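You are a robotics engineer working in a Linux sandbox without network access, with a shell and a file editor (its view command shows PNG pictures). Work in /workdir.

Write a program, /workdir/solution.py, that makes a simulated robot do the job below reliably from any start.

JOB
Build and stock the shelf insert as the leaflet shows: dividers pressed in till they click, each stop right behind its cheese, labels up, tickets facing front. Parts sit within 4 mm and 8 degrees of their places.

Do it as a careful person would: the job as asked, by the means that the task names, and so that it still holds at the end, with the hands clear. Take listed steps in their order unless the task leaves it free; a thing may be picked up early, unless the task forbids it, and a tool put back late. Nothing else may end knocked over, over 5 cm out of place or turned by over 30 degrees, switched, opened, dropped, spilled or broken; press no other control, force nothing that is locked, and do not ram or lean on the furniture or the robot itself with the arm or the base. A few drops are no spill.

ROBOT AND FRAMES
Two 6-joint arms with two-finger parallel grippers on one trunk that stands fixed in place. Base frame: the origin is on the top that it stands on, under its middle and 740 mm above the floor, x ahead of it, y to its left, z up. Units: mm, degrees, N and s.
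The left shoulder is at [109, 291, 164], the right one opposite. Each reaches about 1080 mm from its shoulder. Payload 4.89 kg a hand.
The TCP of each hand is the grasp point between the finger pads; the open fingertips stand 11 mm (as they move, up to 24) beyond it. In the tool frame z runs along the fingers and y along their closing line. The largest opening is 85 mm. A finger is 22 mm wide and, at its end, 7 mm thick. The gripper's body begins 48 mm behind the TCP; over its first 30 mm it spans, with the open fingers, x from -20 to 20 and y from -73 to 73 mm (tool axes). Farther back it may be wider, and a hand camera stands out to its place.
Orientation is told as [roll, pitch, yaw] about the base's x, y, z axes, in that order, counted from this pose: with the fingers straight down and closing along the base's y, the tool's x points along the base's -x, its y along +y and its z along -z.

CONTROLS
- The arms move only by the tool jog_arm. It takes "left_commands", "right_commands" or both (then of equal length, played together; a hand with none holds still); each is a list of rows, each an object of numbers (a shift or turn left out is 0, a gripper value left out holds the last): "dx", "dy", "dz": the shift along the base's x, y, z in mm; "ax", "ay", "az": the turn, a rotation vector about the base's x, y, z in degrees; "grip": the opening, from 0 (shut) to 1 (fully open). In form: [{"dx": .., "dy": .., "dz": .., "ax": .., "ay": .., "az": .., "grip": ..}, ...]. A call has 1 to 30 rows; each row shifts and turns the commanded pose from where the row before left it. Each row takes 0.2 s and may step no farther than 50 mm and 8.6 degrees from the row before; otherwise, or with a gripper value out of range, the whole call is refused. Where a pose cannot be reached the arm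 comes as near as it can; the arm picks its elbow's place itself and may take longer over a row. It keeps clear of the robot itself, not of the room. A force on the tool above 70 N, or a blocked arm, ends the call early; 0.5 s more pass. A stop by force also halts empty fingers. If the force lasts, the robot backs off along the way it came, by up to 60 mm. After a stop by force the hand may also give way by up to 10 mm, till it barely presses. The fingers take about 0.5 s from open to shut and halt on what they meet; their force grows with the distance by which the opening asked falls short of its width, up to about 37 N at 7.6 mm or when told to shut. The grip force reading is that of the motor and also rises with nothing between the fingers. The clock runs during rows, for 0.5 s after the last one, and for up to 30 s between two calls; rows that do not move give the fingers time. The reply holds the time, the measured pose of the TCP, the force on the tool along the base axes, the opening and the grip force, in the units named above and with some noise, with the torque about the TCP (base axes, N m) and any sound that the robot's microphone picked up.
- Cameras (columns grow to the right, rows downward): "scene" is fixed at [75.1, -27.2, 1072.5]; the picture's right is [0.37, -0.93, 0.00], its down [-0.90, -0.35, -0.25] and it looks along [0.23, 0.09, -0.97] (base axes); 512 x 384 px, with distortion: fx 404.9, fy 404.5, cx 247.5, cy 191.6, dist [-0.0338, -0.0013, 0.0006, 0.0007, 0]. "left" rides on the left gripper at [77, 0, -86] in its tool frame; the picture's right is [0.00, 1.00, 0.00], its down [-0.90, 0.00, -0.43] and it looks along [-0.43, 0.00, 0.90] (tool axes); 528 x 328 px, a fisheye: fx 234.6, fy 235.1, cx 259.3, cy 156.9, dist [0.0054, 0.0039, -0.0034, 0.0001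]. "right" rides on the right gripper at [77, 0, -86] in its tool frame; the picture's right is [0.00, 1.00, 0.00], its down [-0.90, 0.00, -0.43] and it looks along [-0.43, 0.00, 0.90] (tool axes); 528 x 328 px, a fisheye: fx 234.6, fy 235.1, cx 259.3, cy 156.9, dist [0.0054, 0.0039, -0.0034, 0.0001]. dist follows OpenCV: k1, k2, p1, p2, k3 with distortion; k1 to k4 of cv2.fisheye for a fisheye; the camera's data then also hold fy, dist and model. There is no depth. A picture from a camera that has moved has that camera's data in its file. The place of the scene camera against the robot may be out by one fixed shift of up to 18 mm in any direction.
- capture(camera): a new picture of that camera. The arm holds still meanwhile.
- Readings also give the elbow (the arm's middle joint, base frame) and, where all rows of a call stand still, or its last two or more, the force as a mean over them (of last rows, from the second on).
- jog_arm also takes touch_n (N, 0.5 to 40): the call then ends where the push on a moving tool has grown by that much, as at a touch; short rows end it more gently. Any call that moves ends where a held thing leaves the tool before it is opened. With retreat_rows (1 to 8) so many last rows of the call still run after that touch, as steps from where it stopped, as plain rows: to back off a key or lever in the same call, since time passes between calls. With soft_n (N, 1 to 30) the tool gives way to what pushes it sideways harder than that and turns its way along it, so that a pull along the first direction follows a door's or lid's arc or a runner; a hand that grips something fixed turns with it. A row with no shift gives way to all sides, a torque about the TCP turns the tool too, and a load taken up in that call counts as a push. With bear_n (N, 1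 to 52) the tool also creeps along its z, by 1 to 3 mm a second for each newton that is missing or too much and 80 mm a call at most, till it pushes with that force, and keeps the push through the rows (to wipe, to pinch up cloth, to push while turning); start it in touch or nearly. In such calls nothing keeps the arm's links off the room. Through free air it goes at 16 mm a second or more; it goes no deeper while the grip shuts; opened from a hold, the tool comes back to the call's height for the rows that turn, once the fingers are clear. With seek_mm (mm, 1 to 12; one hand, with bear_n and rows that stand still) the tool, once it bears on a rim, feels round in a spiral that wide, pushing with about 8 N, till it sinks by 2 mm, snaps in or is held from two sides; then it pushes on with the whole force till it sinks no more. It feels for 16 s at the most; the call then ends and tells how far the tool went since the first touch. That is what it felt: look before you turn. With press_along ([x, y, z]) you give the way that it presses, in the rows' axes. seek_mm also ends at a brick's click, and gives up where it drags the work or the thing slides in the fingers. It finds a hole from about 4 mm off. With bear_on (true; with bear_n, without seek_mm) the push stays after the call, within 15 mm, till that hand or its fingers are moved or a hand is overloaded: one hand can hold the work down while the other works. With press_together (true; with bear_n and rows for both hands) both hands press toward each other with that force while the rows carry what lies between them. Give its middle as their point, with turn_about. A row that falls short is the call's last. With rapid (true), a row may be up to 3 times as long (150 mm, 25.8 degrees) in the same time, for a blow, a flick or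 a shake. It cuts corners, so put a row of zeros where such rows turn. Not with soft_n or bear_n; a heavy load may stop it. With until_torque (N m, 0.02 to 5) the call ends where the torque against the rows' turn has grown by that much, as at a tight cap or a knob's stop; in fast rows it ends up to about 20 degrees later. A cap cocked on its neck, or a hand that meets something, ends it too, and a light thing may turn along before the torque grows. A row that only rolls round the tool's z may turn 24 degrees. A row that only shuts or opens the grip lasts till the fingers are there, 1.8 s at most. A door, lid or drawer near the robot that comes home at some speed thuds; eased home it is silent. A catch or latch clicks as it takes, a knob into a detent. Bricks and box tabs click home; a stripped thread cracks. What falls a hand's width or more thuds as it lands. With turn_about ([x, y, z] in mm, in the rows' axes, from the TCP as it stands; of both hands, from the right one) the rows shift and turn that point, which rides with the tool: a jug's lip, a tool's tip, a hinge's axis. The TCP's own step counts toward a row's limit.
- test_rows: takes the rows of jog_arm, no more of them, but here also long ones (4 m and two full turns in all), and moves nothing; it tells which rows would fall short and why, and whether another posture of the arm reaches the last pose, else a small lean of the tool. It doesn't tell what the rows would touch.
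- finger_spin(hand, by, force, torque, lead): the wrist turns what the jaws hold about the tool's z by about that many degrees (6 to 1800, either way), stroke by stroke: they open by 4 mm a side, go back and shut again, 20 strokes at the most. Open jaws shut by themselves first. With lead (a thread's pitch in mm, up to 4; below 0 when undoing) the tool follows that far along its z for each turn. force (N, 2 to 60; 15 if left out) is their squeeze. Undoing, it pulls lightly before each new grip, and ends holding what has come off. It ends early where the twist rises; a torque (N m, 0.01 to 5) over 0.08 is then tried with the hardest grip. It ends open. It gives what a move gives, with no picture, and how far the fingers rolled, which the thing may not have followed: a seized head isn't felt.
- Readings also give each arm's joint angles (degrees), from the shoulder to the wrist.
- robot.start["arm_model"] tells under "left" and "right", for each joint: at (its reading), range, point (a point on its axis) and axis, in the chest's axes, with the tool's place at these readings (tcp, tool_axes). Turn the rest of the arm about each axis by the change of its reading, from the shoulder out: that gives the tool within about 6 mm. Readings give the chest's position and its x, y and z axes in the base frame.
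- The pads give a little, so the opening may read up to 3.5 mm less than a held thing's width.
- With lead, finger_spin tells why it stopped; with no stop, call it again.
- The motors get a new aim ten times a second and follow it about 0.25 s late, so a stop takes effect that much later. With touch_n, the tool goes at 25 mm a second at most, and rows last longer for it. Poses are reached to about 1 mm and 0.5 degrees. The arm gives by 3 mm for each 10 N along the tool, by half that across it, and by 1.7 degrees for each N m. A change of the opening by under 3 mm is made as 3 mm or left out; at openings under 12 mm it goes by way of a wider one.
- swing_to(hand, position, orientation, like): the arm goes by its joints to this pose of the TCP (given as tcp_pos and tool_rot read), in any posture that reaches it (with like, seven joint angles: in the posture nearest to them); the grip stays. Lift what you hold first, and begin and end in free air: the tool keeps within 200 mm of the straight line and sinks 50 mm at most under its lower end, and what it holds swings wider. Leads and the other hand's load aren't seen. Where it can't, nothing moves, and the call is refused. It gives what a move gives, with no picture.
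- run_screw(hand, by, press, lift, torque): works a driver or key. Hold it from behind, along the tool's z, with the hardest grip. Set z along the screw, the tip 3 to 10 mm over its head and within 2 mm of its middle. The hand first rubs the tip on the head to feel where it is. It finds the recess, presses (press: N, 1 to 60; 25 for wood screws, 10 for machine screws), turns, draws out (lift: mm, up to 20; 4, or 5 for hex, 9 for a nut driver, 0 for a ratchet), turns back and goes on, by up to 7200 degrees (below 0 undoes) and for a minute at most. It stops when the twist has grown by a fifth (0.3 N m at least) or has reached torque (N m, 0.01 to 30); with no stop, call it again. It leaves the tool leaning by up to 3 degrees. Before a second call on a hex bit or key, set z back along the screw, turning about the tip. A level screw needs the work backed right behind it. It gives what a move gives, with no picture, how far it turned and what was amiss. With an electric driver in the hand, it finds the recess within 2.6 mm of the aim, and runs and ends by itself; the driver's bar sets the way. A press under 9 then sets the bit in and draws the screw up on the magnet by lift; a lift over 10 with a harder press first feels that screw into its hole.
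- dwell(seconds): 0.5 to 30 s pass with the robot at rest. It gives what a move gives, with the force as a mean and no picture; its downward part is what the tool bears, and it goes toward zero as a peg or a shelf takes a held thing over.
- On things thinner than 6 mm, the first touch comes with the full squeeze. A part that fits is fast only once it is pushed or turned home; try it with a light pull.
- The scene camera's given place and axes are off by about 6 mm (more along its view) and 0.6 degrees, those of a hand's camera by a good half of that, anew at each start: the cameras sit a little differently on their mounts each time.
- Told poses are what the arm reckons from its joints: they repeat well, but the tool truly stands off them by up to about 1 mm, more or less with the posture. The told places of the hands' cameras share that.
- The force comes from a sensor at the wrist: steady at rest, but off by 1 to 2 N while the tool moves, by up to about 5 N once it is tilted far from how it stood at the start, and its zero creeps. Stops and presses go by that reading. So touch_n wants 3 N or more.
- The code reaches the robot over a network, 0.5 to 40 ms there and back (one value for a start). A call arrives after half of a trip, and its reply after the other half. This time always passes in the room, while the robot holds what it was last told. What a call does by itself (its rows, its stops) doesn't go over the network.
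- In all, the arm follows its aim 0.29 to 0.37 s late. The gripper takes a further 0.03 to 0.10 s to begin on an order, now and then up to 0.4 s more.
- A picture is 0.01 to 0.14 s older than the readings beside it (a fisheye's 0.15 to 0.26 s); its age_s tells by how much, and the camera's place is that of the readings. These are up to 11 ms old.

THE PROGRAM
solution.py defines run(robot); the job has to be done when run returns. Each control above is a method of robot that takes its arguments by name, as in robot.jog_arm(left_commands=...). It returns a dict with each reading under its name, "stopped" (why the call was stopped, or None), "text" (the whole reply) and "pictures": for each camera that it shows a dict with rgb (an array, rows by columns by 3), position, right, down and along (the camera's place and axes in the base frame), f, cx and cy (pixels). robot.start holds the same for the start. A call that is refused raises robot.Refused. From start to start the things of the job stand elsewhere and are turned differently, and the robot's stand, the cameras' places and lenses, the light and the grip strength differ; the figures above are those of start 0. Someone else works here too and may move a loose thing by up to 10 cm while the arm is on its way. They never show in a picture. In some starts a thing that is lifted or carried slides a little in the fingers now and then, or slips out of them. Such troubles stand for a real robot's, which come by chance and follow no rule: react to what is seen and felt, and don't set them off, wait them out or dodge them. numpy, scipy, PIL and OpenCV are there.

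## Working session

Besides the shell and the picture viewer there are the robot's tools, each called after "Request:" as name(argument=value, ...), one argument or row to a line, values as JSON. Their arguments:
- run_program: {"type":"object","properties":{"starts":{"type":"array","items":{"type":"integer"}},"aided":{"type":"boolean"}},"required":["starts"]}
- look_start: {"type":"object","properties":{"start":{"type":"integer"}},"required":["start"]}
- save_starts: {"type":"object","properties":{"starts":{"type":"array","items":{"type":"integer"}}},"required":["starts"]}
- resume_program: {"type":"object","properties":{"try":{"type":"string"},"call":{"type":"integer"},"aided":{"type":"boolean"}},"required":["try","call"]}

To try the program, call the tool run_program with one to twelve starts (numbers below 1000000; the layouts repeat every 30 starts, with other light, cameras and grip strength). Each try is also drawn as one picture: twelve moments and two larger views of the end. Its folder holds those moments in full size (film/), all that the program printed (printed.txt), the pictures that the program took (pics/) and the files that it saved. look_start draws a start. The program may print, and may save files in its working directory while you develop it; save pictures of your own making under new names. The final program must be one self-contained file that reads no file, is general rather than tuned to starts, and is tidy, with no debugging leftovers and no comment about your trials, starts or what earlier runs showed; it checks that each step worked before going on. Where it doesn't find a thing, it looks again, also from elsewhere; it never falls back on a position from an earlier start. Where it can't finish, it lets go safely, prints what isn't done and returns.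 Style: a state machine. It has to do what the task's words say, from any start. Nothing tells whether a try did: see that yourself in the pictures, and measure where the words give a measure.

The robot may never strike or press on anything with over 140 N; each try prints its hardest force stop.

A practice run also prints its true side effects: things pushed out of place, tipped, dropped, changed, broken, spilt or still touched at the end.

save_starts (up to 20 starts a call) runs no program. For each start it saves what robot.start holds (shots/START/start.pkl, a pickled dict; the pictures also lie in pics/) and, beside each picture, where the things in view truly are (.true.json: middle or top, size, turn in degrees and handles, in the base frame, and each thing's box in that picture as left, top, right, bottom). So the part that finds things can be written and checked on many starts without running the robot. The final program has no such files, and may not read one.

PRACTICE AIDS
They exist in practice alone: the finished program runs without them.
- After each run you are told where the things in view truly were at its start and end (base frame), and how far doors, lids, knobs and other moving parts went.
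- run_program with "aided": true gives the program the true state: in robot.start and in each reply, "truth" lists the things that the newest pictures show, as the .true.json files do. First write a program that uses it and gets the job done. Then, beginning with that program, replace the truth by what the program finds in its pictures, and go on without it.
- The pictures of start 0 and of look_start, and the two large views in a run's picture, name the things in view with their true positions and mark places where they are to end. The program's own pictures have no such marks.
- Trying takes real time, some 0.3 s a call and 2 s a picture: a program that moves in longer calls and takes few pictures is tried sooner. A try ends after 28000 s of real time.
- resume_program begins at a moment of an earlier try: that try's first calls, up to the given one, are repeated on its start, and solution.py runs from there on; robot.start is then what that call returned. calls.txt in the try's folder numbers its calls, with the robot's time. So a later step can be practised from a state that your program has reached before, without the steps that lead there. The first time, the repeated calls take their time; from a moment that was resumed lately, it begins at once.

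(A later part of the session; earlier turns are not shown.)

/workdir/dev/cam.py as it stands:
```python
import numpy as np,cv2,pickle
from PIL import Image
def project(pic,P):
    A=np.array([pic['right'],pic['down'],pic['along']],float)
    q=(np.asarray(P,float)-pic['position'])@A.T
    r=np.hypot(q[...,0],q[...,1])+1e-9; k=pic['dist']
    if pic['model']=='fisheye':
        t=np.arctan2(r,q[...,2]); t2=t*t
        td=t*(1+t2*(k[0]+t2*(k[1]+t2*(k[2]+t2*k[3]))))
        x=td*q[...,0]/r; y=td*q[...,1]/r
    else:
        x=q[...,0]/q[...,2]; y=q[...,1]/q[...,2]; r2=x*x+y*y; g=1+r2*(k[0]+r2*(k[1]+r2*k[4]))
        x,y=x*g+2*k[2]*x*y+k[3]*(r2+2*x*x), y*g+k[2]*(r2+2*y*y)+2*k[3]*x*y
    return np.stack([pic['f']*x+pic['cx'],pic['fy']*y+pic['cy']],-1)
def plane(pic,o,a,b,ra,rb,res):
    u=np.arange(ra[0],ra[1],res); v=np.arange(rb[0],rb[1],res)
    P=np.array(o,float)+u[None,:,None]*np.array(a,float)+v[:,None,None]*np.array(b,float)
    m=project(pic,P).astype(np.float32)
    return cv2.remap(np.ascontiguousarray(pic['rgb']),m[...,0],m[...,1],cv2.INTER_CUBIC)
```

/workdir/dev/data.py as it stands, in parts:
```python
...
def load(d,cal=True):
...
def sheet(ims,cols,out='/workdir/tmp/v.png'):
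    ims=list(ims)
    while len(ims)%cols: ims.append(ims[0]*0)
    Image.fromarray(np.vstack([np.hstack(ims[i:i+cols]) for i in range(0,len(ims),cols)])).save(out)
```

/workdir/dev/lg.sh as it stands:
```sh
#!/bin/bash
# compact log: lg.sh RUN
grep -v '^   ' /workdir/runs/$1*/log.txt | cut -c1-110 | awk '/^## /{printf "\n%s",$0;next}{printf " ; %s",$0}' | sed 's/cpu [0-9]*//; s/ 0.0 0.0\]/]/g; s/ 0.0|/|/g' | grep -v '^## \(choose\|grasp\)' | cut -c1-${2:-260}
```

```bash
cd /workdir; cat dev/job.py
```

```text
# ---------------------------------------------------------------- the job

class State(enum.Enum):
    CLEAR = enum.auto()
    SURVEY = enum.auto()
    READ = enum.auto()
    CHOOSE = enum.auto()
    APPROACH = enum.auto()
    GRASP = enum.auto()
    CARRY = enum.auto()
    INSERT = enum.auto()
    SET_DOWN = enum.auto()
    CHECK = enum.auto()
    RECOVER = enum.auto()
    INSPECT = enum.auto()
    STOW = enum.auto()


class Stuck(Exception):
    """The job cannot go on."""


SURVEYS = ([pose(380, y, 350, 90) for y in (100, -70, -240, -410)],
           [pose(330, -420, 350), pose(430, -250, 350), pose(300, -60, 350, -60), pose(380, 150, 350)])
CARRY_HEIGHT, HOVER = 165.0, 70.0
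GOOD_SHARE = 0.42
MAX_TRIES = 7
SLOT_DEPTH = DECK_TOP - SLOT_FLOOR
PECKS = [(0, 0), (0, 0), (0, -0.9), (0, 0.9), (1.4, 0), (-1.4, 0), (1.4, 0.9), (-1.4, -0.9), (1.4, -0.9), (-1.4, 0.9),
         (0, -1.7), (0, 1.7), (2.8, 0), (-2.8, 0)]


class Job:
    def __init__(self, robot):
        self.left, self.right = Arm(robot, "left"), Arm(robot, "right")
        self.arm, self.calibrated = self.right, set()
        self.deck = Thing("deck", deck_boxes())
        self.leaflet = Thing("leaflet", leaflet_boxes(), np.arange(-45, 46, 7.5))
        self.divider_rack = Thing("divider rack", [box(0, 0, 150, 150, 0, 16, "rack")], HALF_TURN)
        self.tag_rack = Thing("tag rack", [box(0, 0, 84, 210, 0, 17, "rack")])
        self.dividers = [Plate("divider", (130, 4.7, 46)) for _ in DIVIDER_SEATS]
        self.stops = [Plate("stop", (50, 6.4, 68), tab=(30, 12)) for _ in STOP_SEATS]
        self.tickets = [Plate(name + " ticket", (50, 3.3, 42)) for name in CHEESE_LENGTH]
        self.cheeses = [Cheese(name) for name in CHEESE_LENGTH]
        self.parts = self.dividers + self.stops + self.tickets + self.cheeses
        self.things = [self.deck, self.leaflet, self.divider_rack, self.tag_rack, *self.parts]
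        for parts, seats, rack in ((self.dividers, DIVIDER_SEATS, self.divider_rack),
                                   (self.stops, STOP_SEATS, self.tag_rack)):
            for part, seat in zip(parts, seats):
                part.put(seat, rack)
        self.views, self.tries = [], Counter()
        self.part = self.grasp = self.origin = None

    def run(self):
        state = State.CLEAR
        try:
            while state is not None:
                state = getattr(self, "on_" + state.name.lower())()
        except (Stuck, self.arm.robot.Refused) as trouble:
            print("Stopped:", trouble)
            self.on_stow()
        missing = [part.name for part in self.parts if part.carrier is not self.deck]
        print("Not done: " + ", ".join(missing) if missing else "The shelf insert is built and stocked.")

    # ----- what is where

    def assembly(self, thing):
        """A thing's boxes and those of what rides on it, in its own frame."""
        return thing.boxes + [b for p in self.parts if p.carrier is thing for b in moved(p.boxes, p.local)]

    def scene(self, *without):
        """The boxes of all known things but these and what rides on them."""
        return [b for t in self.things if t not in without and t.carrier not in without
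                and (t.carrier or t).__dict__.get("local", True) is not None for b in t.placed()]

    def refit(self, thing, views):
        """Corrects a thing's pose from pictures; tells whether it was there."""
        match = fit(self.assembly(thing), thing.pose, views, self.scene(thing))
        log("refit", thing.name, P(~thing.pose @ match.pose), round(match.share, 2), match.count)
        if match.share > GOOD_SHARE:
            thing.put(match.pose)
        return match.share > GOOD_SHARE

    def spot(self, thing, views, area=TABLE):
        match = search(self.assembly(thing), thing.yaws, views, self.scene(thing), area)
        log("spot", thing.name, P(match.pose), round(match.share, 2), match.count)
        if match.share > GOOD_SHARE and match.count > 60:
            flipped = thing is self.divider_rack and abs(wrap(match.pose.yaw - self.rack_yaw())) > 90
            thing.put(match.pose @ pose(yaw=180 * flipped))
            return True
        return False

    def rack_yaw(self):
        return 0.0 if self.divider_rack.local is None else self.divider_rack.pose.yaw

    def tour(self, poses):
        return [self.arm.look() for hand in poses
                if self.arm.can_travel(hand) and self.arm.travel(hand, MAX_OPENING)]

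    def find(self, thing):
        """Looks for a thing round its last place, then over the whole table from two sides."""
        if thing.local is not None:
            centre = thing.pose.origin * vec(1, 1, 0)
            self.rise()
            inward = unit(self.deck.pose.origin - centre)
            views = self.tour([Pose(centre + inward * shift + 290 * UP, turn(self.arm.aim.yaw + yaw))
                               for shift, yaw in ((20, 0), (80, 50), (80, -50), (150, 0))])
            if views and self.spot(thing, views, (centre[:2] - 150, centre[:2] + 150)):
                return
        self.use(self.right)
        for poses in SURVEYS[::-1]:
            if self.spot(thing, self.tour(poses)):
                return
        raise Stuck(f"the {thing.name} was not found")

    # ----- the arms

    def rise(self, height=CARRY_HEIGHT):
        hand = self.arm.aim
        if hand.origin[2] < height - 1:
            self.arm.move(hand.shifted(hand.axes[:, 2] * (height - hand.origin[2]) / hand.axes[2, 2]))

    def use(self, arm):
        """Parks the other arm beside the table and brings this one over the deck."""
        if arm is not self.arm:
            self.rise()
            self.arm.park()
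            self.arm = arm
            if not (arm.travel(arm.unpolar(-arm.sign * 10, 420, 350))
                    and arm.travel(self.deck.pose @ pose(z=300), MAX_OPENING)):
                raise Stuck(f"the {arm.side} arm cannot come to the deck")
        if arm not in self.calibrated:
            self.calibrate([])

    def calibrate(self, views):
        """Finds how the camera sits on the hand from views of the deck, high and low and from three sides."""
        side, deck = self.arm.sign * 90, self.deck
        if not views:
            views = self.tour([deck.pose @ pose(0, y, 320, -side) for y in (-side * 1.2, side * 1.6)])
            self.arm.camera.balance(views)
        views = views + self.tour([deck.pose @ pose(20, 0, 145, yaw) for yaw in (-side, 0, side)])
        match = fit(self.assembly(deck), deck.pose, views, self.scene(deck), reaches=(12, 8, 5, 3, 2, 2), calibrate=True)
        log("calibrate", P(match.pose), match.share, self.arm.camera.mount)
        if match.share < GOOD_SHARE:
            raise Stuck(f"the {self.arm.side} camera does not show the deck clearly")
        deck.put(match.pose)
        self.calibrated.add(self.arm)

    def clearance(self, hand, opening, *without):
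        """The least distance from the hand to any thing but these."""
        points = hand.origin + edge_points(hand_boxes(opening), 8.0)[0] @ hand.axes.T
        gaps = [np.linalg.norm(np.maximum(np.abs((points - b.pose.origin) @ b.pose.axes) - b.half, 0), axis=1).min()
                for b in self.scene(*without)]
        return min(points[:, 2].min(), *gaps)

    def holding(self):
        return self.arm.opening > self.grasp.width - 4.5 and self.arm.opening > 1.2

    # ----- the states

    def on_clear(self):
        for arm in (self.left, self.right):
            x, y, z = arm.aim.origin
            if not arm.move(Pose(vec(min(x, 450), y, max(z, 350)), arm.aim.axes)):
                raise Stuck(f"the {arm.side} hand cannot rise")
        self.left.park()
        return State.SURVEY

    def on_survey(self):
        """Finds the deck, the leaflet, the racks and the cheeses."""
        wanted = [self.deck, self.leaflet, self.divider_rack, self.tag_rack, *self.cheeses]
        for poses in SURVEYS:
            self.views += self.tour(poses)
            self.arm.camera.balance(self.views)
            if not self.calibrated and self.spot(self.deck, self.views):
                self.calibrate(self.views)
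            wanted = [t for t in wanted if t.local is None and not self.spot(t, self.views)]
            if not wanted:
                return State.READ
        raise Stuck("not found: " + ", ".join(t.name for t in wanted))

    def on_read(self):
        """Takes the lanes' order from the leaflet's plan view, and tells the tickets apart by colour."""
        def best(orders, score):
            ranked = sorted(((score(order), i) for i, order in enumerate(orders)), reverse=True)
            log("ranked", ranked[:3], [p.name for p in orders[ranked[0][1]]])
            return orders[ranked[0][1]]

        def drawn(order):
            patches = [decal(56, PLAN_Y + PLAN_PITCH * (i - 1), 16, 20, 0.5, c.name) for i, c in enumerate(order)]
            return tint(moved(patches, self.leaflet.pose @ SHEET), self.views, self.scene(self.leaflet))

        def racked(order):
            boxes = [b for t, seat in zip(order, TICKET_SEATS) for b in moved(t.boxes, self.tag_rack.pose @ seat)]
            return tint(boxes, self.views, self.scene())

        lanes = best(list(itertools.permutations(self.cheeses)), drawn)
        for ticket, seat in zip(best(list(itertools.permutations(self.tickets)), racked), TICKET_SEATS):
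            ticket.put(seat, self.tag_rack)
        for divider, y in zip(self.dividers, DIVIDER_YS):
            divider.target = pose(DIVIDER_X, y, SLOT_FLOOR)
        for cheese, ticket, stop in zip(self.cheeses, self.tickets, self.stops):
            y = LANE_YS[lanes.index(cheese)]
            stop_x = min(x for x in STOP_XS if x - 3 > LIP_BACK + cheese.length)
            stop.target, ticket.target = pose(stop_x, y, SLOT_FLOOR, -90), pose(TICKET_X, y, SLOT_FLOOR, -90)
            cheese.target = pose((LIP_BACK + stop_x - 3) / 2, y, DECK_TOP)
        return State.CHOOSE

    def on_choose(self):
        self.part = next((p for p in self.parts if p.carrier is not self.deck), None)
        return State.INSPECT if self.part is None else State.APPROACH

    def grasps(self):
        """Ways to take the part, the best first."""
        part = self.part
        if isinstance(part, Plate):
            yield Grasp(pose(z=part.height + (4 if part.height < 45 else -1)), part.width, 21.0, True)
            return
        beside = any(c.carrier is self.deck and abs(c.target.origin[1] - part.target.origin[1]) < 70
                     for c in self.cheeses)
        for lean, crosswise in ((0, False), (15, False), (0, True), (30, False), (15, True), (30, True), (45, True)):
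            width = part.length if crosswise else part.width
            final = lean == 0 and not crosswise
            depth = 11 if beside and final else 19
            for yaw, pitch in itertools.product((0, 180), {lean, -lean}):
                if width < MAX_OPENING - 10:
                    hand = pose(0, 0, part.height - depth, yaw + 90 * crosswise, pitch) @ pose(z=finger_reach(width))
                    yield Grasp(hand, width, min(width + 18, MAX_OPENING), final)

    def plan(self):
        """Chooses an arm and a grasp that reach the part with the hand clear of all else."""
        part = self.part
        near = np.linalg.norm(part.pose.origin - self.right.base)
        first = self.right if part in self.dividers or (isinstance(part, Cheese) and near > 230) else self.left
        if isinstance(part, Cheese) and np.linalg.norm(part.pose.origin - self.arm.base) < 780 and near > 230:
            first = self.arm
        arms = (first, self.left if first is self.right else self.right)
        for final, arm in [(True, arms[0]), (True, arms[1]), (False, self.right), (False, self.left)]:
            options = [g for g in self.grasps() if g.final == final and arm.within(part.pose @ g.hand)
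                       and self.clearance(part.pose @ g.hand, g.opening, part) > 2]
            for grasp in options:
                self.use(arm)
                hand = part.pose @ grasp.hand
                if arm.can_travel(hand @ pose(z=CARRY_HEIGHT - hand.origin[2]), hand):
                    log("plan", part.name, arm.side, P(hand), final)
                    return grasp
        raise Stuck(f"the {part.name} is out of reach")

    def on_approach(self):
        """Hovers over the part and looks whether it still is where it was."""
        part = self.part
        self.tries[part] += 1
        if self.tries[part] > MAX_TRIES:
            raise Stuck(f"the {part.name} could not be put in")
        self.rise()
        self.grasp = self.plan()
        hand = part.pose @ self.grasp.hand
        self.arm.travel(hand @ pose(z=CARRY_HEIGHT - hand.origin[2]), self.grasp.opening)
        whole = part.carrier or part
        for height in (HOVER, 36):
            self.arm.move(part.pose @ self.grasp.hand @ pose(z=height))
            before = part.pose
            if not self.refit(whole, [self.arm.look()]):
                self.find(whole)
                return State.APPROACH
            if np.linalg.norm(part.pose.origin - before.origin) > 8:
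                return State.APPROACH
        return State.GRASP

    def on_grasp(self):
        part, arm, grasp = self.part, self.arm, self.grasp
        hand = part.pose @ grasp.hand
        if arm.move(hand @ pose(z=28)) and arm.move(hand, touch_n=8):
            arm.grip(0 if isinstance(part, Plate) else grasp.width - 7)
            if self.holding() and arm.opening < grasp.width + 2.5:
                self.origin = part.local, part.carrier
                part.put(centred(~arm.pose @ part.pose), arm)
                return State.CARRY
            arm.grip(grasp.opening)
        return State.APPROACH

    def hand_for(self, place):
        return place @ ~self.part.local

    def on_carry(self):
        """Lifts the part and brings it over its place."""
        part, arm = self.part, self.arm
        self.rise()
        if not self.holding():
            return State.RECOVER
        place = self.deck.pose @ part.target if self.grasp.final else self.free_place()
        if isinstance(part, Cheese):
            options = [self.hand_for(place @ pose(yaw=yaw)) for yaw in (0, 180)]
            if abs(arm.polar(options[0])[3]) > abs(arm.polar(options[1])[3]):
                part.put(part.local @ pose(yaw=180), arm)
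        hand = self.hand_for(place)
        arrived = arm.travel(hand.shifted(UP * (CARRY_HEIGHT - hand.origin[2])))
        if not self.holding():
            return State.RECOVER
        if not arrived:
            raise Stuck(f"the {part.name} cannot be brought to its place")
        if not self.grasp.final:
            self.lower(place)
            part.put(place)
            return State.APPROACH
        for height in (60,) if isinstance(part, Plate) else (75,):
            arm.move(self.hand_for(self.deck.pose @ part.target @ pose(z=height)))
            if not self.holding():
                return State.RECOVER
            view = arm.look()
            if not self.refit(self.deck, [view]):
                self.find(self.deck)
            free = (1,) if isinstance(part, Plate) else (0, 1, 2, 4, 5)
            match = fit(part.boxes, part.pose, [view], self.scene(part), free, spacing=1.5)
            log("hold", P(~part.pose @ match.pose), round(match.share, 2), match.count)
        if match.share > GOOD_SHARE:
            part.put(~arm.pose @ match.pose, arm)
        return State.INSERT if isinstance(part, Plate) else State.SET_DOWN

    def free_place(self):
        """A pose on the bare table, well within the arm's reach, for taking the part anew."""
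        spots = [self.arm.unpolar(-self.arm.sign * angle, radius, 0).origin
                 for angle in range(-15, 60, 5) for radius in range(290, 520, 20)]
        best = max(spots, key=lambda s: min(self.clearance(Pose(s + 40 * UP, EYE), MAX_OPENING, self.part), 39)
                   - 0.01 * np.linalg.norm(s - self.part.pose.origin))
        return Pose(best, turn(self.part.pose.yaw))

    def feel(self, place, height):
        """Lifts the held part to a height over a place, then lowers it there till it touches."""
        arm, above = self.arm, self.hand_for(place.shifted(height * UP))
        arm.move(arm.aim.shifted(UP * max(0, above.origin[2] - arm.aim.origin[2])), above)
        arm.move(self.hand_for(place.shifted(-3 * UP)), step=2.5, touch_n=5)

    def on_insert(self):
        """Lowers a plate into its slot, trying round about where it lands on the rim, and presses it home."""
        part, arm = self.part, self.arm
        slot = self.deck.pose @ part.target
        for attempt, (x, y) in enumerate(PECKS):
            if attempt == 1:
                self.feel(slot @ pose(0, -7, SLOT_DEPTH), 16)
                part.put(part.local.shifted(-UP * ((~slot @ part.pose).origin[2] - SLOT_DEPTH)), arm)
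                log("foot", P(part.local))
            self.feel(slot @ pose(x, y), SLOT_DEPTH + (4 if attempt else 12))
            log("at", P(~slot @ part.pose))
            if not self.holding():
                return State.RECOVER
            if (~slot @ part.pose).origin[2] < SLOT_DEPTH - 3:
                break
        else:
            raise Stuck(f"the {part.name} does not enter its slot")
        for force in (15, 30, 48):
            if "snap" in arm.reply["text"] or part not in self.dividers:
                break
            arm.press(force)
            log("at", P(~slot @ part.pose))
        arm.grip(15)
        part.put(part.target, self.deck)
        return State.CHECK

    def lower(self, place):
        part, arm = self.part, self.arm
        arm.move(self.hand_for(place.shifted(40 * UP)), touch_n=6)
        log("at", P(~place @ part.pose))
        arm.move(self.hand_for(place.shifted(-2 * UP)), step=4, touch_n=4)
        log("at", P(~place @ part.pose))
        arm.grip(self.grasp.width + 4)
        arm.move(arm.aim @ pose(z=30))

    def on_set_down(self):
        self.lower(self.deck.pose @ self.part.target)
        self.part.put(self.part.target, self.deck)
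        return State.CHECK

    def on_check(self):
        part = self.part
        self.rise(self.arm.aim.origin[2] + 60)
        view = self.arm.look()
        self.refit(self.deck, [view])
        match = fit(part.boxes, part.pose, [view], self.scene(part), spacing=1.5)
        log("check", part.name, P(~part.pose @ match.pose), round(match.share, 2), match.count)
        return State.CHOOSE

    def on_recover(self):
        part, arm = self.part, self.arm
        log("LOST", part.name, P(arm.pose))
        print("LOST", part.name, P(arm.pose))
        part.put(*self.origin)
        self.rise(200)
        a, b = part.pose.origin * vec(1, 1, 0), arm.aim.origin * vec(1, 1, 0)
        views = self.tour([Pose(a + f * (b - a) + 240 * UP, turn(arm.aim.yaw + yaw)) for f, yaw in ((1, 0), (0.66, 60), (0.33, -40), (0, 0))])
        match = fit(part.boxes, part.pose, views, self.scene(part), spacing=1.5)
        log("back", P(~part.pose @ match.pose), match.share)
        if isinstance(part, Cheese):
            self.find(part)
        elif match.share < 0.55:
            raise Stuck(f"the {part.name} fell")
        return State.APPROACH

    def on_inspect(self):
        self.rise()
        views = self.tour([self.deck.pose @ pose(0, 0, 200, yaw) for yaw in (-60, 60)])
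        self.refit(self.deck, views)
        for part in self.parts:
            match = fit(part.boxes, part.pose, views, self.scene(part), spacing=1.5)
            log("final", part.name, P(~part.pose @ match.pose), round(match.share, 2), match.count)
        return State.STOW

    def on_stow(self):
        self.rise(300)


Grasp = namedtuple("Grasp", "hand width opening final")


def centred(held):
    """A part's pose in the hand once the fingers have squared it up between them."""
    x, _, z = held.origin
    squared = turn(90 * round(held.yaw / 90))
    lean = rotvec(held.axes @ squared.T)[1]
    return Pose(vec(x, 0, z), turn(0, lean) @ squared)


def run(robot):
    Job(robot).run()
```

```bash
cd /workdir; ls runs/012_start0 runs/012_start5 runs/010_start10 runs/008_start0; du -sh runs shots tmp; cat dev/data.py; ls shots | head -40; nproc; free -g
```

```text
runs/008_start0:
calls.txt
film.png
log.txt
printed.txt
shots.pkl
solution.py
truth.pkl

runs/010_start10:
calls.txt
film.png
log.txt
printed.txt
solution.py
views.pkl

runs/012_start0:
calls.txt
film.png
log.txt
printed.txt
solution.py
views.pkl

runs/012_start5:
calls.txt
film.png
log.txt
printed.txt
solution.py
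views.pkl
378M	runs
70M	shots
22M	tmp
import os
os.environ['OMP_NUM_THREADS']='1'; os.environ['OPENBLAS_NUM_THREADS']='1'
import sys,glob,pickle,json,re,time; sys.path.insert(0,'/workdir/dev')
from vision import *
from PIL import Image
np.set_printoptions(precision=2,suppress=True,linewidth=200)
def mkview(s,cams):
    h=s['hand']; R=Rotation.from_euler('xyz',s[h+'_tool_rot'],degrees=True).as_matrix()
    v=View(s['pic'],cams[h],moved(gripper_boxes(s[h+'_width']),Pose(np.array(s[h+'_tcp_pos']),R))); v.tag=s['tag']; v.hand=h; return v
def world(T):
    W=[]
    for t in T:
        n=t['name']; c=np.array(t['centre']); y=t['yaw']; z=0
        if n=='shelf deck': m=deck_model(); y+=90
        elif n=='divider rack': m=divider_rack_model(); y+=90
        elif n=='tag rack': m=tag_rack_model(); y+=90
        elif n=='lane divider': m=divider_model(); y+=90; z=6
        elif n=='lane stop': m=stop_model(); z=6
        elif 'ticket' in n: m=ticket_model(n.split()[0]); z=6
        elif 'block' in n: m=cheese_model(n.split()[0])
        elif 'leaflet' in n: m=leaflet_model(); y+=90
        else: continue
        m.pose=pose(c[0],c[1],z,y); W.append(m)
    return W
def load(d,cal=True):
    S=pickle.load(open(d+'/shots.pkl','rb')); T=pickle.load(open(d+'/truth.pkl','rb'))
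    m={'left':Camera(),'right':Camera()}
    V=[mkview(s,m) for s in S]; W=world(T)
    m['right'].balance([v for v in V if v.tag=='survey']); m['left'].balance([v for v in V if v.hand=='left'])
    if cal:
        D=[w for w in W if w.name=='deck'][0]
        fit(D.boxes,D.pose,[v for v in V if v.hand=='left' and v.tag in('deck','tag')],reaches=(12,8,5,3,2,2),calibrate=True)
        D.pose=fit(D.boxes,D.pose,[v for v in V if v.hand=='right' and v.tag in('deck','survey','survey2')],reaches=(12,8,5,3,2,2),calibrate=True).pose
    return V,W
RUNS=sorted(glob.glob('/workdir/runs/00[78]_*'))
def draw(v,groups,sc=2,scene=()):
    im=cv2.resize(np.ascontiguousarray(v.picture['rgb']),None,fx=sc,fy=sc,interpolation=cv2.INTER_CUBIC)
    for t in groups:
        e=expected_edges(v,t,scene,3.0)
        if not len(e.points): continue
        o,w=find_edges(v,e,2)
        for p,oo,ww in zip(v.project(e.points),o,w):
            q=np.round((p+.5)*sc-.5).astype(int); im[q[1],q[0]]=(0,255,0) if abs(oo)<1 and ww>.5 else (255,0,0)
    return im
def sheet(ims,cols,out='/workdir/tmp/v.png'):
    ims=list(ims)
    while len(ims)%cols: ims.append(ims[0]*0)
    Image.fromarray(np.vstack([np.hstack(ims[i:i+cols]) for i in range(0,len(ims),cols)])).save(out)
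0
1
10
11
12
13
14
15
16
17
18
19
2
20
21
22
23
24
25
26
27
28
29
3
4
5
6
7
8
9
2
               total        used        free      shared  buff/cache   available
Mem:               3           0           3           0           0           3
Swap:              0           0           0
```

```bash
cd /workdir; cat runs/012_start5/printed.txt | head -60; bash dev/lg.sh 012_start5 200 | head -80
```

```text
LOST colby [74.3 -191.0 165.4|-80.0 -0.2 0.0]
The shelf insert is built and stocked.

## clear  
## survey   ; spot deck [347.0 -86.0|-0.1] 0.8 4168 ; calibrate [343.9 -89.8|-0.0] 0.7538370699496604 [ 2.76 -2.72 -0.49  0.12  0.07  0.  ] ; spot leaflet [672.4 -90.2|0.6] 0.54 1524 ; spot divider ra
## read   ; ranked [(0.6422409611416744, 0), (0.4314684808538382, 1), (0.2806989439289271, 5)] ['pesto', 'havarti', 'colby ; ranked [(0.7239358283297463, 3), (0.30023659717229195, 2), (0.2476293666114
## approach divider  ; plan divider right [322.0 138.3 51.0|25.0] True ; refit divider rack [-1.3 0.4|0.0] 0.79 521 ; refit divider rack [0.4 -0.1|-0.0] 0.74 448
## carry divider  ; refit deck [-0.1 0.4|-0.0] 0.6 1029 ; hold [-0.0 0.4|0.0] 0.96 80
## insert divider  ; at [-0.0 -0.1 7.1|0.2 0.1 -0.2] ; at [-0.4 -0.0 6.0|0.2 0.2 -0.3]
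## check divider  ; refit deck [0.2 -0.1|0.0] 0.62 1121 ; check divider [-3.1 -0.2|0.1] 1.0 204
## approach divider  ; plan divider right [304.9 172.6 51.0|25.0] True ; refit divider rack [-0.2 0.5|-0.1] 0.85 421 ; refit divider rack [0.3 -0.1|0.0] 0.77 379
## carry divider  ; refit deck [-0.2 -0.7|-0.1] 0.63 974 ; hold [-0.0 0.0|0.0] 0.97 75
## insert divider  ; at [0.1 0.1 9.4|-0.2 -0.2 0.2] ; foot [-0.1 0.0 -52.2|-0.0 0.1 0.0] ; at [-0.2 -0.1 -3.1|0.0 -0.3 0.0] ; at [-0.8 0.0 -6.9|0.0 -0.1 0.0]
## check divider  ; refit deck [-0.3 0.1|0.0] 0.7 1088 ; check divider [-3.4 0.1|-0.1] 1.0 180
## approach divider  ; plan divider right [288.8 207.4 51.0|25.0] True ; refit divider rack [-0.1 0.2|-0.0] 0.84 385 ; refit divider rack [0.1 -0.1|0.1] 0.85 357
## carry divider  ; refit deck [0.0 -0.8|0.0] 0.73 1032 ; hold [0.0 0.1|0.0] 0.98 74
## insert divider  ; at [-0.6 0.5 0.5|0.1 0.0 -0.2]
## check divider  ; refit deck [0.3 0.2|0.0] 0.68 1155 ; check divider [-3.4 0.2|-0.1] 0.98 180
## approach divider  ; plan divider right [272.6 242.0 51.0|25.0] True ; refit divider rack [-0.0 -0.3|-0.1] 0.81 317 ; refit divider rack [-0.1 0.1|0.1] 0.78 283
## carry divider  ; refit deck [-0.3 -0.6|0.0] 0.75 1111 ; hold [0.0 0.3|0.0] 0.93 82
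## insert divider  ; at [0.6 0.3 1.9|0.0 -0.2 0.1] ; at [0.4 0.3 0.7|0.0 -0.1 0.0]
## check divider  ; refit deck [0.4 -0.2|-0.2] 0.74 1182 ; check divider [-3.4 0.4|0.1] 0.98 180
## approach stop  ; calibrate [344.1 -90.3|-0.0] 0.8578262725310307 [-4.44  1.39 -2.7   0.07  0.57  0.15] ; plan stop left [511.5 128.4 73.0|-79.8] True ; refit tag rack [-0.2 -0.2|0.4] 0.84 521 ; ref
## carry stop  ; refit deck [0.6 -0.0|-0.0] 0.88 937 ; hold [0.0 -0.4|0.0] 0.79 138
## insert stop  ; at [0.0 -0.3 0.5|0.1 0.0 0.1]
## check stop  ; refit deck [-0.3 -0.3|-0.1] 0.89 1048 ; check stop [0.4 -0.3|0.9] 0.83 218
## approach stop  ; plan stop left [498.8 195.4 73.0|-79.1] True ; refit tag rack [-0.5 0.7|-0.2] 0.87 528 ; refit tag rack [0.2 -0.0|-0.1] 0.74 498
## carry stop  ; refit deck [0.1 0.0|0.2] 0.9 1033 ; hold [-0.0 -0.8|0.0] 0.82 147
## insert stop  ; at [-0.5 -0.3 0.8|-0.4 0.2 0.0]
## check stop  ; refit deck [-0.1 0.0|-0.0] 0.87 1166 ; check stop [0.4 -0.2|0.2] 0.86 218
## approach stop  ; plan stop left [486.0 262.7 73.0|-79.5] True ; refit tag rack [0.0 -0.8|0.2] 0.82 402 ; refit tag rack [0.3 0.3|0.5] 0.74 377
## carry stop  ; refit deck [0.0 -0.0|0.1] 0.8 713 ; hold [0.0 -1.2|0.0] 0.76 150
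## insert stop  ; at [0.3 -0.1 9.6|0.0 -0.1 -0.1] ; foot [-0.5 -1.2 -67.1|0.0] ; at [0.1 -0.2 0.3|0.0 -0.1 -0.0]
## check stop  ; refit deck [0.1 -0.2|0.0] 0.78 883 ; check stop [0.6 -0.1|-0.2] 0.81 216
## approach pesto ticket  ; plan pesto ticket left [434.5 252.3 52.0|-78.8] True ; refit tag rack [-1.0 -0.0|-0.5] 0.79 341 ; refit tag rack [-0.0 0.1|-0.2] 0.84 265
## carry pesto ticket  ; refit deck [-0.6 0.3|-0.1] 0.8 1067 ; hold [0.0 -0.1|0.0] 1.0 68
## insert pesto ticket  ; at [-0.1 0.5 0.8|0.2 -0.2 0.0]
## check pesto ticket  ; refit deck [-0.1 -0.1|0.1] 0.78 1125 ; check pesto ticket [-0.1 1.9|-1.0] 0.84 127
## approach havarti ticket  ; plan havarti ticket left [459.0 118.9 52.0|-79.5] True ; refit tag rack [0.5 -0.6|-0.2] 0.81 239 ; refit tag rack [-0.3 0.2|0.2] 0.93 226
## carry havarti ticket  ; refit deck [0.2 -0.2|-0.2] 0.82 1068 ; hold [0.0 0.2 -0.0|0.0] 1.0 67
## insert havarti ticket  ; at [-0.1 0.4 0.4|0.2 0.0 0.2]
## check havarti ticket  ; refit deck [-0.2 0.2|0.1] 0.81 1182 ; check havarti ticket [-0.0 -0.1|-0.6] 0.85 133
## approach colby ticket  ; plan colby ticket left [446.9 185.5 52.0|-79.6] True ; refit tag rack [-0.3 1.3|0.6] 0.83 218 ; refit tag rack [0.1 -0.1|-0.2] 0.88 201
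## carry colby ticket  ; refit deck [-0.0 -0.3|0.1] 0.76 721 ; hold [0.0 -0.2|0.0] 0.96 66
## insert colby ticket  ; at [-0.2 0.3 6.6|-0.0 0.1 0.2]
## check colby ticket  ; refit deck [-0.0 0.2|0.1] 0.8 1004 ; check colby ticket [0.0 0.2|-1.4] 0.83 130
## approach pesto  ; plan pesto left [429.6 -259.5 61.1|-4.7] True ; refit pesto [0.1 0.4|-0.6] 0.73 165 ; refit pesto [-0.3 0.2|-0.2] 0.69 165
## carry pesto  ; refit deck [0.2 0.7|0.1] 0.73 1066 ; hold [0.2 0.7 -1.8|-0.6 1.1 -0.0] 0.98 282
## set_down pesto  ; at [0.2 0.6 40.2|0.2 -0.0 0.0] ; at [0.5 -0.2 -1.8|0.2 -0.0 -0.1]
## check pesto  ; refit deck [-0.3 -0.7|-0.1] 0.72 1614 ; check pesto [-0.4 -0.3|0.5] 0.8 328
## approach havarti  ; plan havarti left [485.4 -7.8 69.1|87.1] True ; refit havarti [-0.1 -0.2|0.8] 0.95 165 ; refit havarti [-0.1 -0.1|-0.2] 0.97 164
## carry havarti  ; refit deck [0.3 0.3|0.2] 0.79 1049 ; hold [0.6 0.2 -2.2|0.1 -0.3 -0.0] 0.82 407
## set_down havarti  ; at [0.3 -0.3 40.2|0.2 0.0 -0.1] ; at [0.8 -0.6 3.4|0.2 0.0 -0.1]
## check havarti  ; refit deck [0.4 -0.2|-0.3] 0.76 1647 ; check havarti [0.7 -0.4|-0.0] 0.91 434
## approach colby  ; plan colby left [72.5 -191.5 69.1|-81.5] True ; refit colby [-0.1 -1.2|1.0] 0.56 193 ; refit colby [0.1 -0.4|0.7] 0.47 193
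## carry colby 
## recover colby  ; LOST colby [74.3 -191.0 165.4|-80.0 -0.2 0.0] ; back [3.6 4.1|-3.6] 0.10443370357293903 ; spot colby [47.9 -196.4|57.6] 0.6 791
## approach colby  ; plan colby left [47.9 -196.4 69.1|57.6] True ; refit colby [-0.4 -1.1|1.3] 0.49 193 ; refit colby [-0.2 -0.4|-0.2] 0.42 193 ; spot colby [48.3 -196.0|58.1] 0.7 521
## approach colby  ; plan colby left [48.3 -196.0 69.1|58.1] True ; refit colby [-1.1 -0.7|1.0] 0.53 193 ; refit colby [0.4 -0.6|-0.4] 0.43 193
## carry colby  ; refit deck [0.1 -0.1|0.1] 0.79 1179 ; hold [1.3 0.1 -4.1|-0.1 0.2 -0.0] 0.74 350
## set_down colby  ; at [-0.2 0.3 40.8|-0.0 -0.1 0.0] ; at [0.4 0.1 -1.5|-0.0 -0.1 0.0]
## check colby  ; refit deck [-0.4 -0.5|0.1] 0.71 1743 ; check colby [-1.4 0.1|-0.3] 0.81 388
## inspect   ; refit deck [0.3 0.1|0.0] 0.67 3278 ; final divider [-0.2 -0.0|0.1] 0.88 350 ; final divider [-0.4 0.1|-0.3] 0.65 290 ; final divider [-0.7 -0.3|-0.0] 0.93 267 ; final divider [-0.4 0.5|
## stow  
```

View /workdir/start0/pics/000_scene.png

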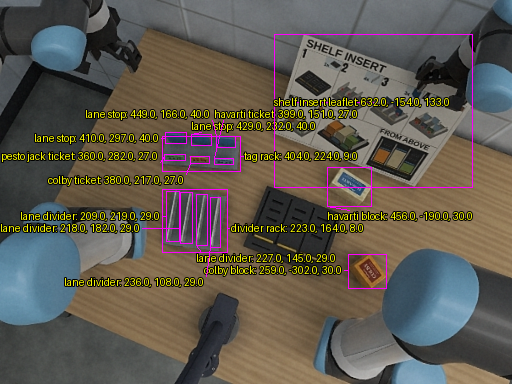

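```bash
cd /workdir; grep -n "LOST\|left the tool\|thud" runs/01*/log.txt | cut -c1-330; grep -A22 "## recover" runs/011_start10/log.txt | grep look | tr '\n' ' '; python3 dev/views.py 011_start10 "[0,1,2,3,-4,-3,-2,-1,-6]" 1 3
```

```text
runs/010_start10/log.txt:56:   jog r 4  [242.0 73.2 136.5|16.9 0.1 -0.0] w 0.0 29.8 F [-1.4, 0.3, -0.1] t 71.6 right joints allow a turn about the tool's z of: [130.0, -210.0] / stopped in row 4 (right hand): the held thing left the tool; the commanded pose is now the measured one
runs/011_start10/log.txt:255:   jog l 11  [397.2 -141.1 165.7|-90.4 0.4 0.1] w 0.0 29.6 F [-0.4, 0.0, -0.3] t 246.4 heard: thud / stopped in row 10 (left hand): the held thing left the tool; the commanded pose is now the measured one
runs/011_start10/log.txt:257:LOST stop [397.2 -141.1 165.7|-90.4 0.4 0.1]
runs/012_start5/log.txt:472:   jog l 5  [74.3 -191.0 165.4|-80.0 -0.2 0.0] w 45.6 0.0 F [0.6, 0.6, -0.2] t 446.9 stopped in row 5 (left hand): the held thing left the tool; the commanded pose is now the measured one
runs/012_start5/log.txt:474:LOST colby [74.3 -191.0 165.4|-80.0 -0.2 0.0]
   look 39 l    look 40 l    look 41 l 
```

View /workdir/tmp/v.png

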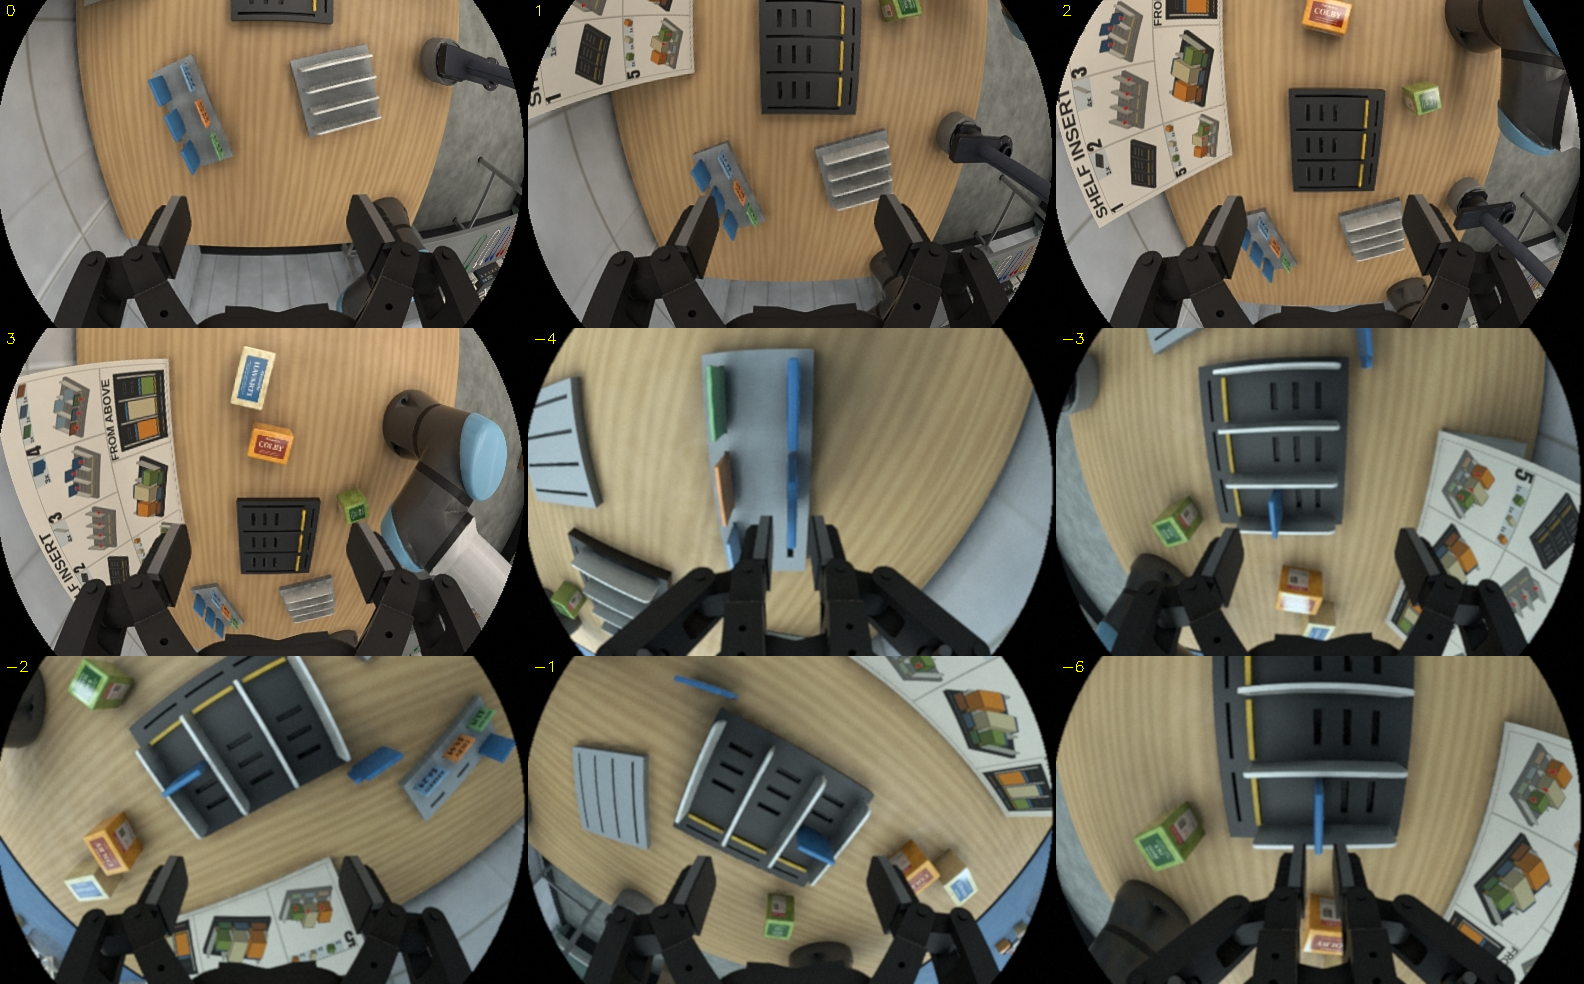

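```bash
cd /workdir; cat > tmp/a.py <<'E'
import sys,pickle; sys.path.insert(0,'dev')
from data import *
S=pickle.load(open('dev/geo.pkl','rb'))
print(type(S),len(S)); 
print([(i,s.get('tag'),s.get('hand')) for i,s in enumerate(S)])
ims=[]
for i in (18,25,32,31,33,30):
    if i<len(S):
        im=np.ascontiguousarray(S[i]['pic']['rgb'][40:290,130:400]); ims.append(cv2.resize(im,None,fx=2,fy=2,interpolation=cv2.INTER_CUBIC))
sheet(ims,3)
E
python3 tmp/a.py; cat dev/geo1.py | head -60
```

```text
<class 'list'> 43
[(0, 'deck', 'right'), (1, 'deck', 'right'), (2, 'deck', 'right'), (3, 'deck', 'right'), (4, 'deck', 'right'), (5, 'deck', 'right'), (6, 'deck', 'right'), (7, 'deck', 'right'), (8, 'deck', 'right'), (9, 'deck', 'right'), (10, 'deck', 'right'), (11, 'closed', 'right'), (12, 'div', 'right'), (13, 'div', 'right'), (14, 'div', 'right'), (15, 'div', 'right'), (16, 'div', 'right'), (17, 'div', 'right'), (18, 'div', 'left'), (19, 'stop', 'right'), (20, 'stop', 'right'), (21, 'stop', 'right'), (22, 'stop', 'right'), (23, 'stop', 'right'), (24, 'stop', 'right'), (25, 'stop', 'left'), (26, 'tick', 'right'), (27, 'tick', 'right'), (28, 'tick', 'right'), (29, 'tick', 'right'), (30, 'tick', 'right'), (31, 'tick', 'right'), (32, 'tick', 'left'), (33, 'g1.00', 'left'), (34, 'g1.00', 'right'), (35, 'g0.70', 'left'), (36, 'g0.70', 'right'), (37, 'g0.63', 'left'), (38, 'g0.63', 'right'), (39, 'g0.25', 'left'), (40, 'g0.25', 'right'), (41, 'g0.05', 'left'), (42, 'g0.05', 'right')]
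import sys; sys.path.insert(0,'dev')
from cam import *
from base import *
from scipy.optimize import least_squares
from scipy.ndimage import map_coordinates, gaussian_filter1d
S=pickle.load(open('dev/geo.pkl','rb'))[:11]
names=['pitch','dw','dx0','dx1','sw','sl','s0','s1','s2','tw','tl','tx','lx0','lx1','ll','lh']
g0=np.array([64,4.6,-55,76,6.6,31,3,28,53,3.6,51,-75,-55,-51,53,6.])
def rect(x0,x1,y0,y1,z,pol,n=None):
    out=[]
    for a,b,nn in (((x0,y0),(x1,y0),(0,-1)),((x0,y1),(x1,y1),(0,1)),((x0,y0),(x0,y1),(-1,0)),((x1,y0),(x1,y1),(1,0))):
        out.append((np.array([*a,z]),np.array([*b,z]),np.array([*nn,0.]),pol))
    return out
def segs(g):
    G=dict(zip(names,g)); E=rect(-88,88,-108,108,0,1)
    for i in range(4):
        y=(i-1.5)*G['pitch']; E+=rect(G['dx0'],G['dx1'],y-G['dw']/2,y+G['dw']/2,0,1)
    for i in range(3):
        y=(i-1)*G['pitch']
        for k in 's0','s1','s2': E+=rect(G[k]-G['sw']/2,G[k]+G['sw']/2,y-G['sl']/2,y+G['sl']/2,0,1)
        E+=rect(G['tx']-G['tw']/2,G['tx']+G['tw']/2,y-G['tl']/2,y+G['tl']/2,0,1)
        E+=rect(G['lx0'],G['lx1'],y-G['ll']/2,y+G['ll']/2,G['lh'],-1)
        E+=rect(G['lx0'],G['lx1'],y-G['ll']/2,y+G['ll']/2,0,-2)
    return E
E0=segs(g0); cnt=[max(1,int(np.linalg.norm(b-a)/2.5)) for a,b,n,p in E0]
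def pts(g):
    E=segs(g); return np.vstack([a+(b-a)*((np.arange(c)+1)/(c+1))[:,None] for (a,b,n,p),c in zip(E,cnt)])
N=np.vstack([np.tile(n,(c,1)) for (a,b,n,p),c in zip(E0,cnt)]); T=np.vstack([np.tile((b-a)/np.linalg.norm(b-a),(c,1)) for (a,b,n,p),c in zip(E0,cnt)]); POL=np.concatenate([[p]*c for (a,b,n,p),c in zip(E0,cnt)])
D=np.array([344,-140,20.])
def cam(s,x,k=np.zeros(4)):
    p=dict(s['pic']); R=Rot.from_rotvec(x[3:6],degrees=True).as_matrix()
    p['position']=p['position']+x[:3]
    for a in('right','down','along'): p[a]=R@p[a]
    p['f']=p['f']+k[0];p['fy']=p['fy']+k[1];p['cx']=p['cx']+k[2];p['cy']=p['cy']+k[3]
    return p
X=np.zeros((len(S),6)); g=g0.copy(); K=np.zeros(4)
for it,rg in enumerate([7,5,3,2,1.5,1.5,1.5]):
    obs=[]
    for s,x in zip(S,X):
        p=cam(s,x,K); P=pts(g)+D; u=project(p,P); t=project(p,P+T*.5)-u; t/=np.linalg.norm(t,axis=1)[:,None]; n=np.c_[-t[:,1],t[:,0]]; n*=np.sign(((project(p,P+N*.5)-u)*n).sum(1))[:,None]
        I=(s['pic']['rgb'][...,:2].astype(float).mean(2)/255)**2.2
        o=np.arange(-rg-1,rg+1.01,0.1); q=u[:,None]+n[:,None]*o[None,:,None]
        v=map_coordinates(I,[q[...,1],q[...,0]],order=3); d=gaussian_filter1d(v,5,axis=1,order=1)*np.sign(POL)[:,None]
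        j=d[:,10:-10].argmax(1)+10; ok=(j>10)&(j<len(o)-11)&(d.max(1)>0.0002)&(u[:,1]>3)&(u[:,1]<192)|((j>10)&(j<len(o)-11)&(d.max(1)>0.0002)&(u[:,1]>3)&(abs(u[:,0]-262)<75)&(u[:,1]<290))
        face=((p['position']-P)*N).sum(1)>0
        ok&=~((POL==-1)&face)&~((POL==-2)&~face)
        if it<2: ok&=(POL<0)|(np.abs(P-D)[:,0]>87)|(np.abs(P-D)[:,1]>107)
        obs.append((ok,u+n*o[j][:,None],n))
    def res(z):
        gg=z[:len(g)] if it>=3 else g; k=z[len(g):len(g)+4]*(it>=5 and len(sys.argv)>1); XX=z[len(g)+4:].reshape(-1,6); P=pts(gg)+D
        return np.concatenate([((project(cam(s,x,k),P[ok])-m[ok])*n[ok]).sum(1) for s,x,(ok,m,n) in zip(S,XX,obs)]+[0.01*(z[:len(g)]-g0),0.01*z[len(g):]])
    r=least_squares(res,np.r_[g,K,X.ravel()],loss='soft_l1',f_scale=0.2,max_nfev=8)
    g=r.x[:len(g)];K=r.x[len(g):len(g)+4];X=r.x[len(g)+4:].reshape(-1,6); print(it,np.median(np.abs(r.fun)),len(r.fun))
print(dict(zip(names,np.round(g,2).tolist())),K)
for s,x in zip(S,X):
    R=rpy(s['right_tool_rot'])@R0
    print(s['right_tcp_pos'],s['right_tool_rot'],np.round(x,2),np.round(R.T@x[:3],2),np.round(R.T@x[3:],2))
```

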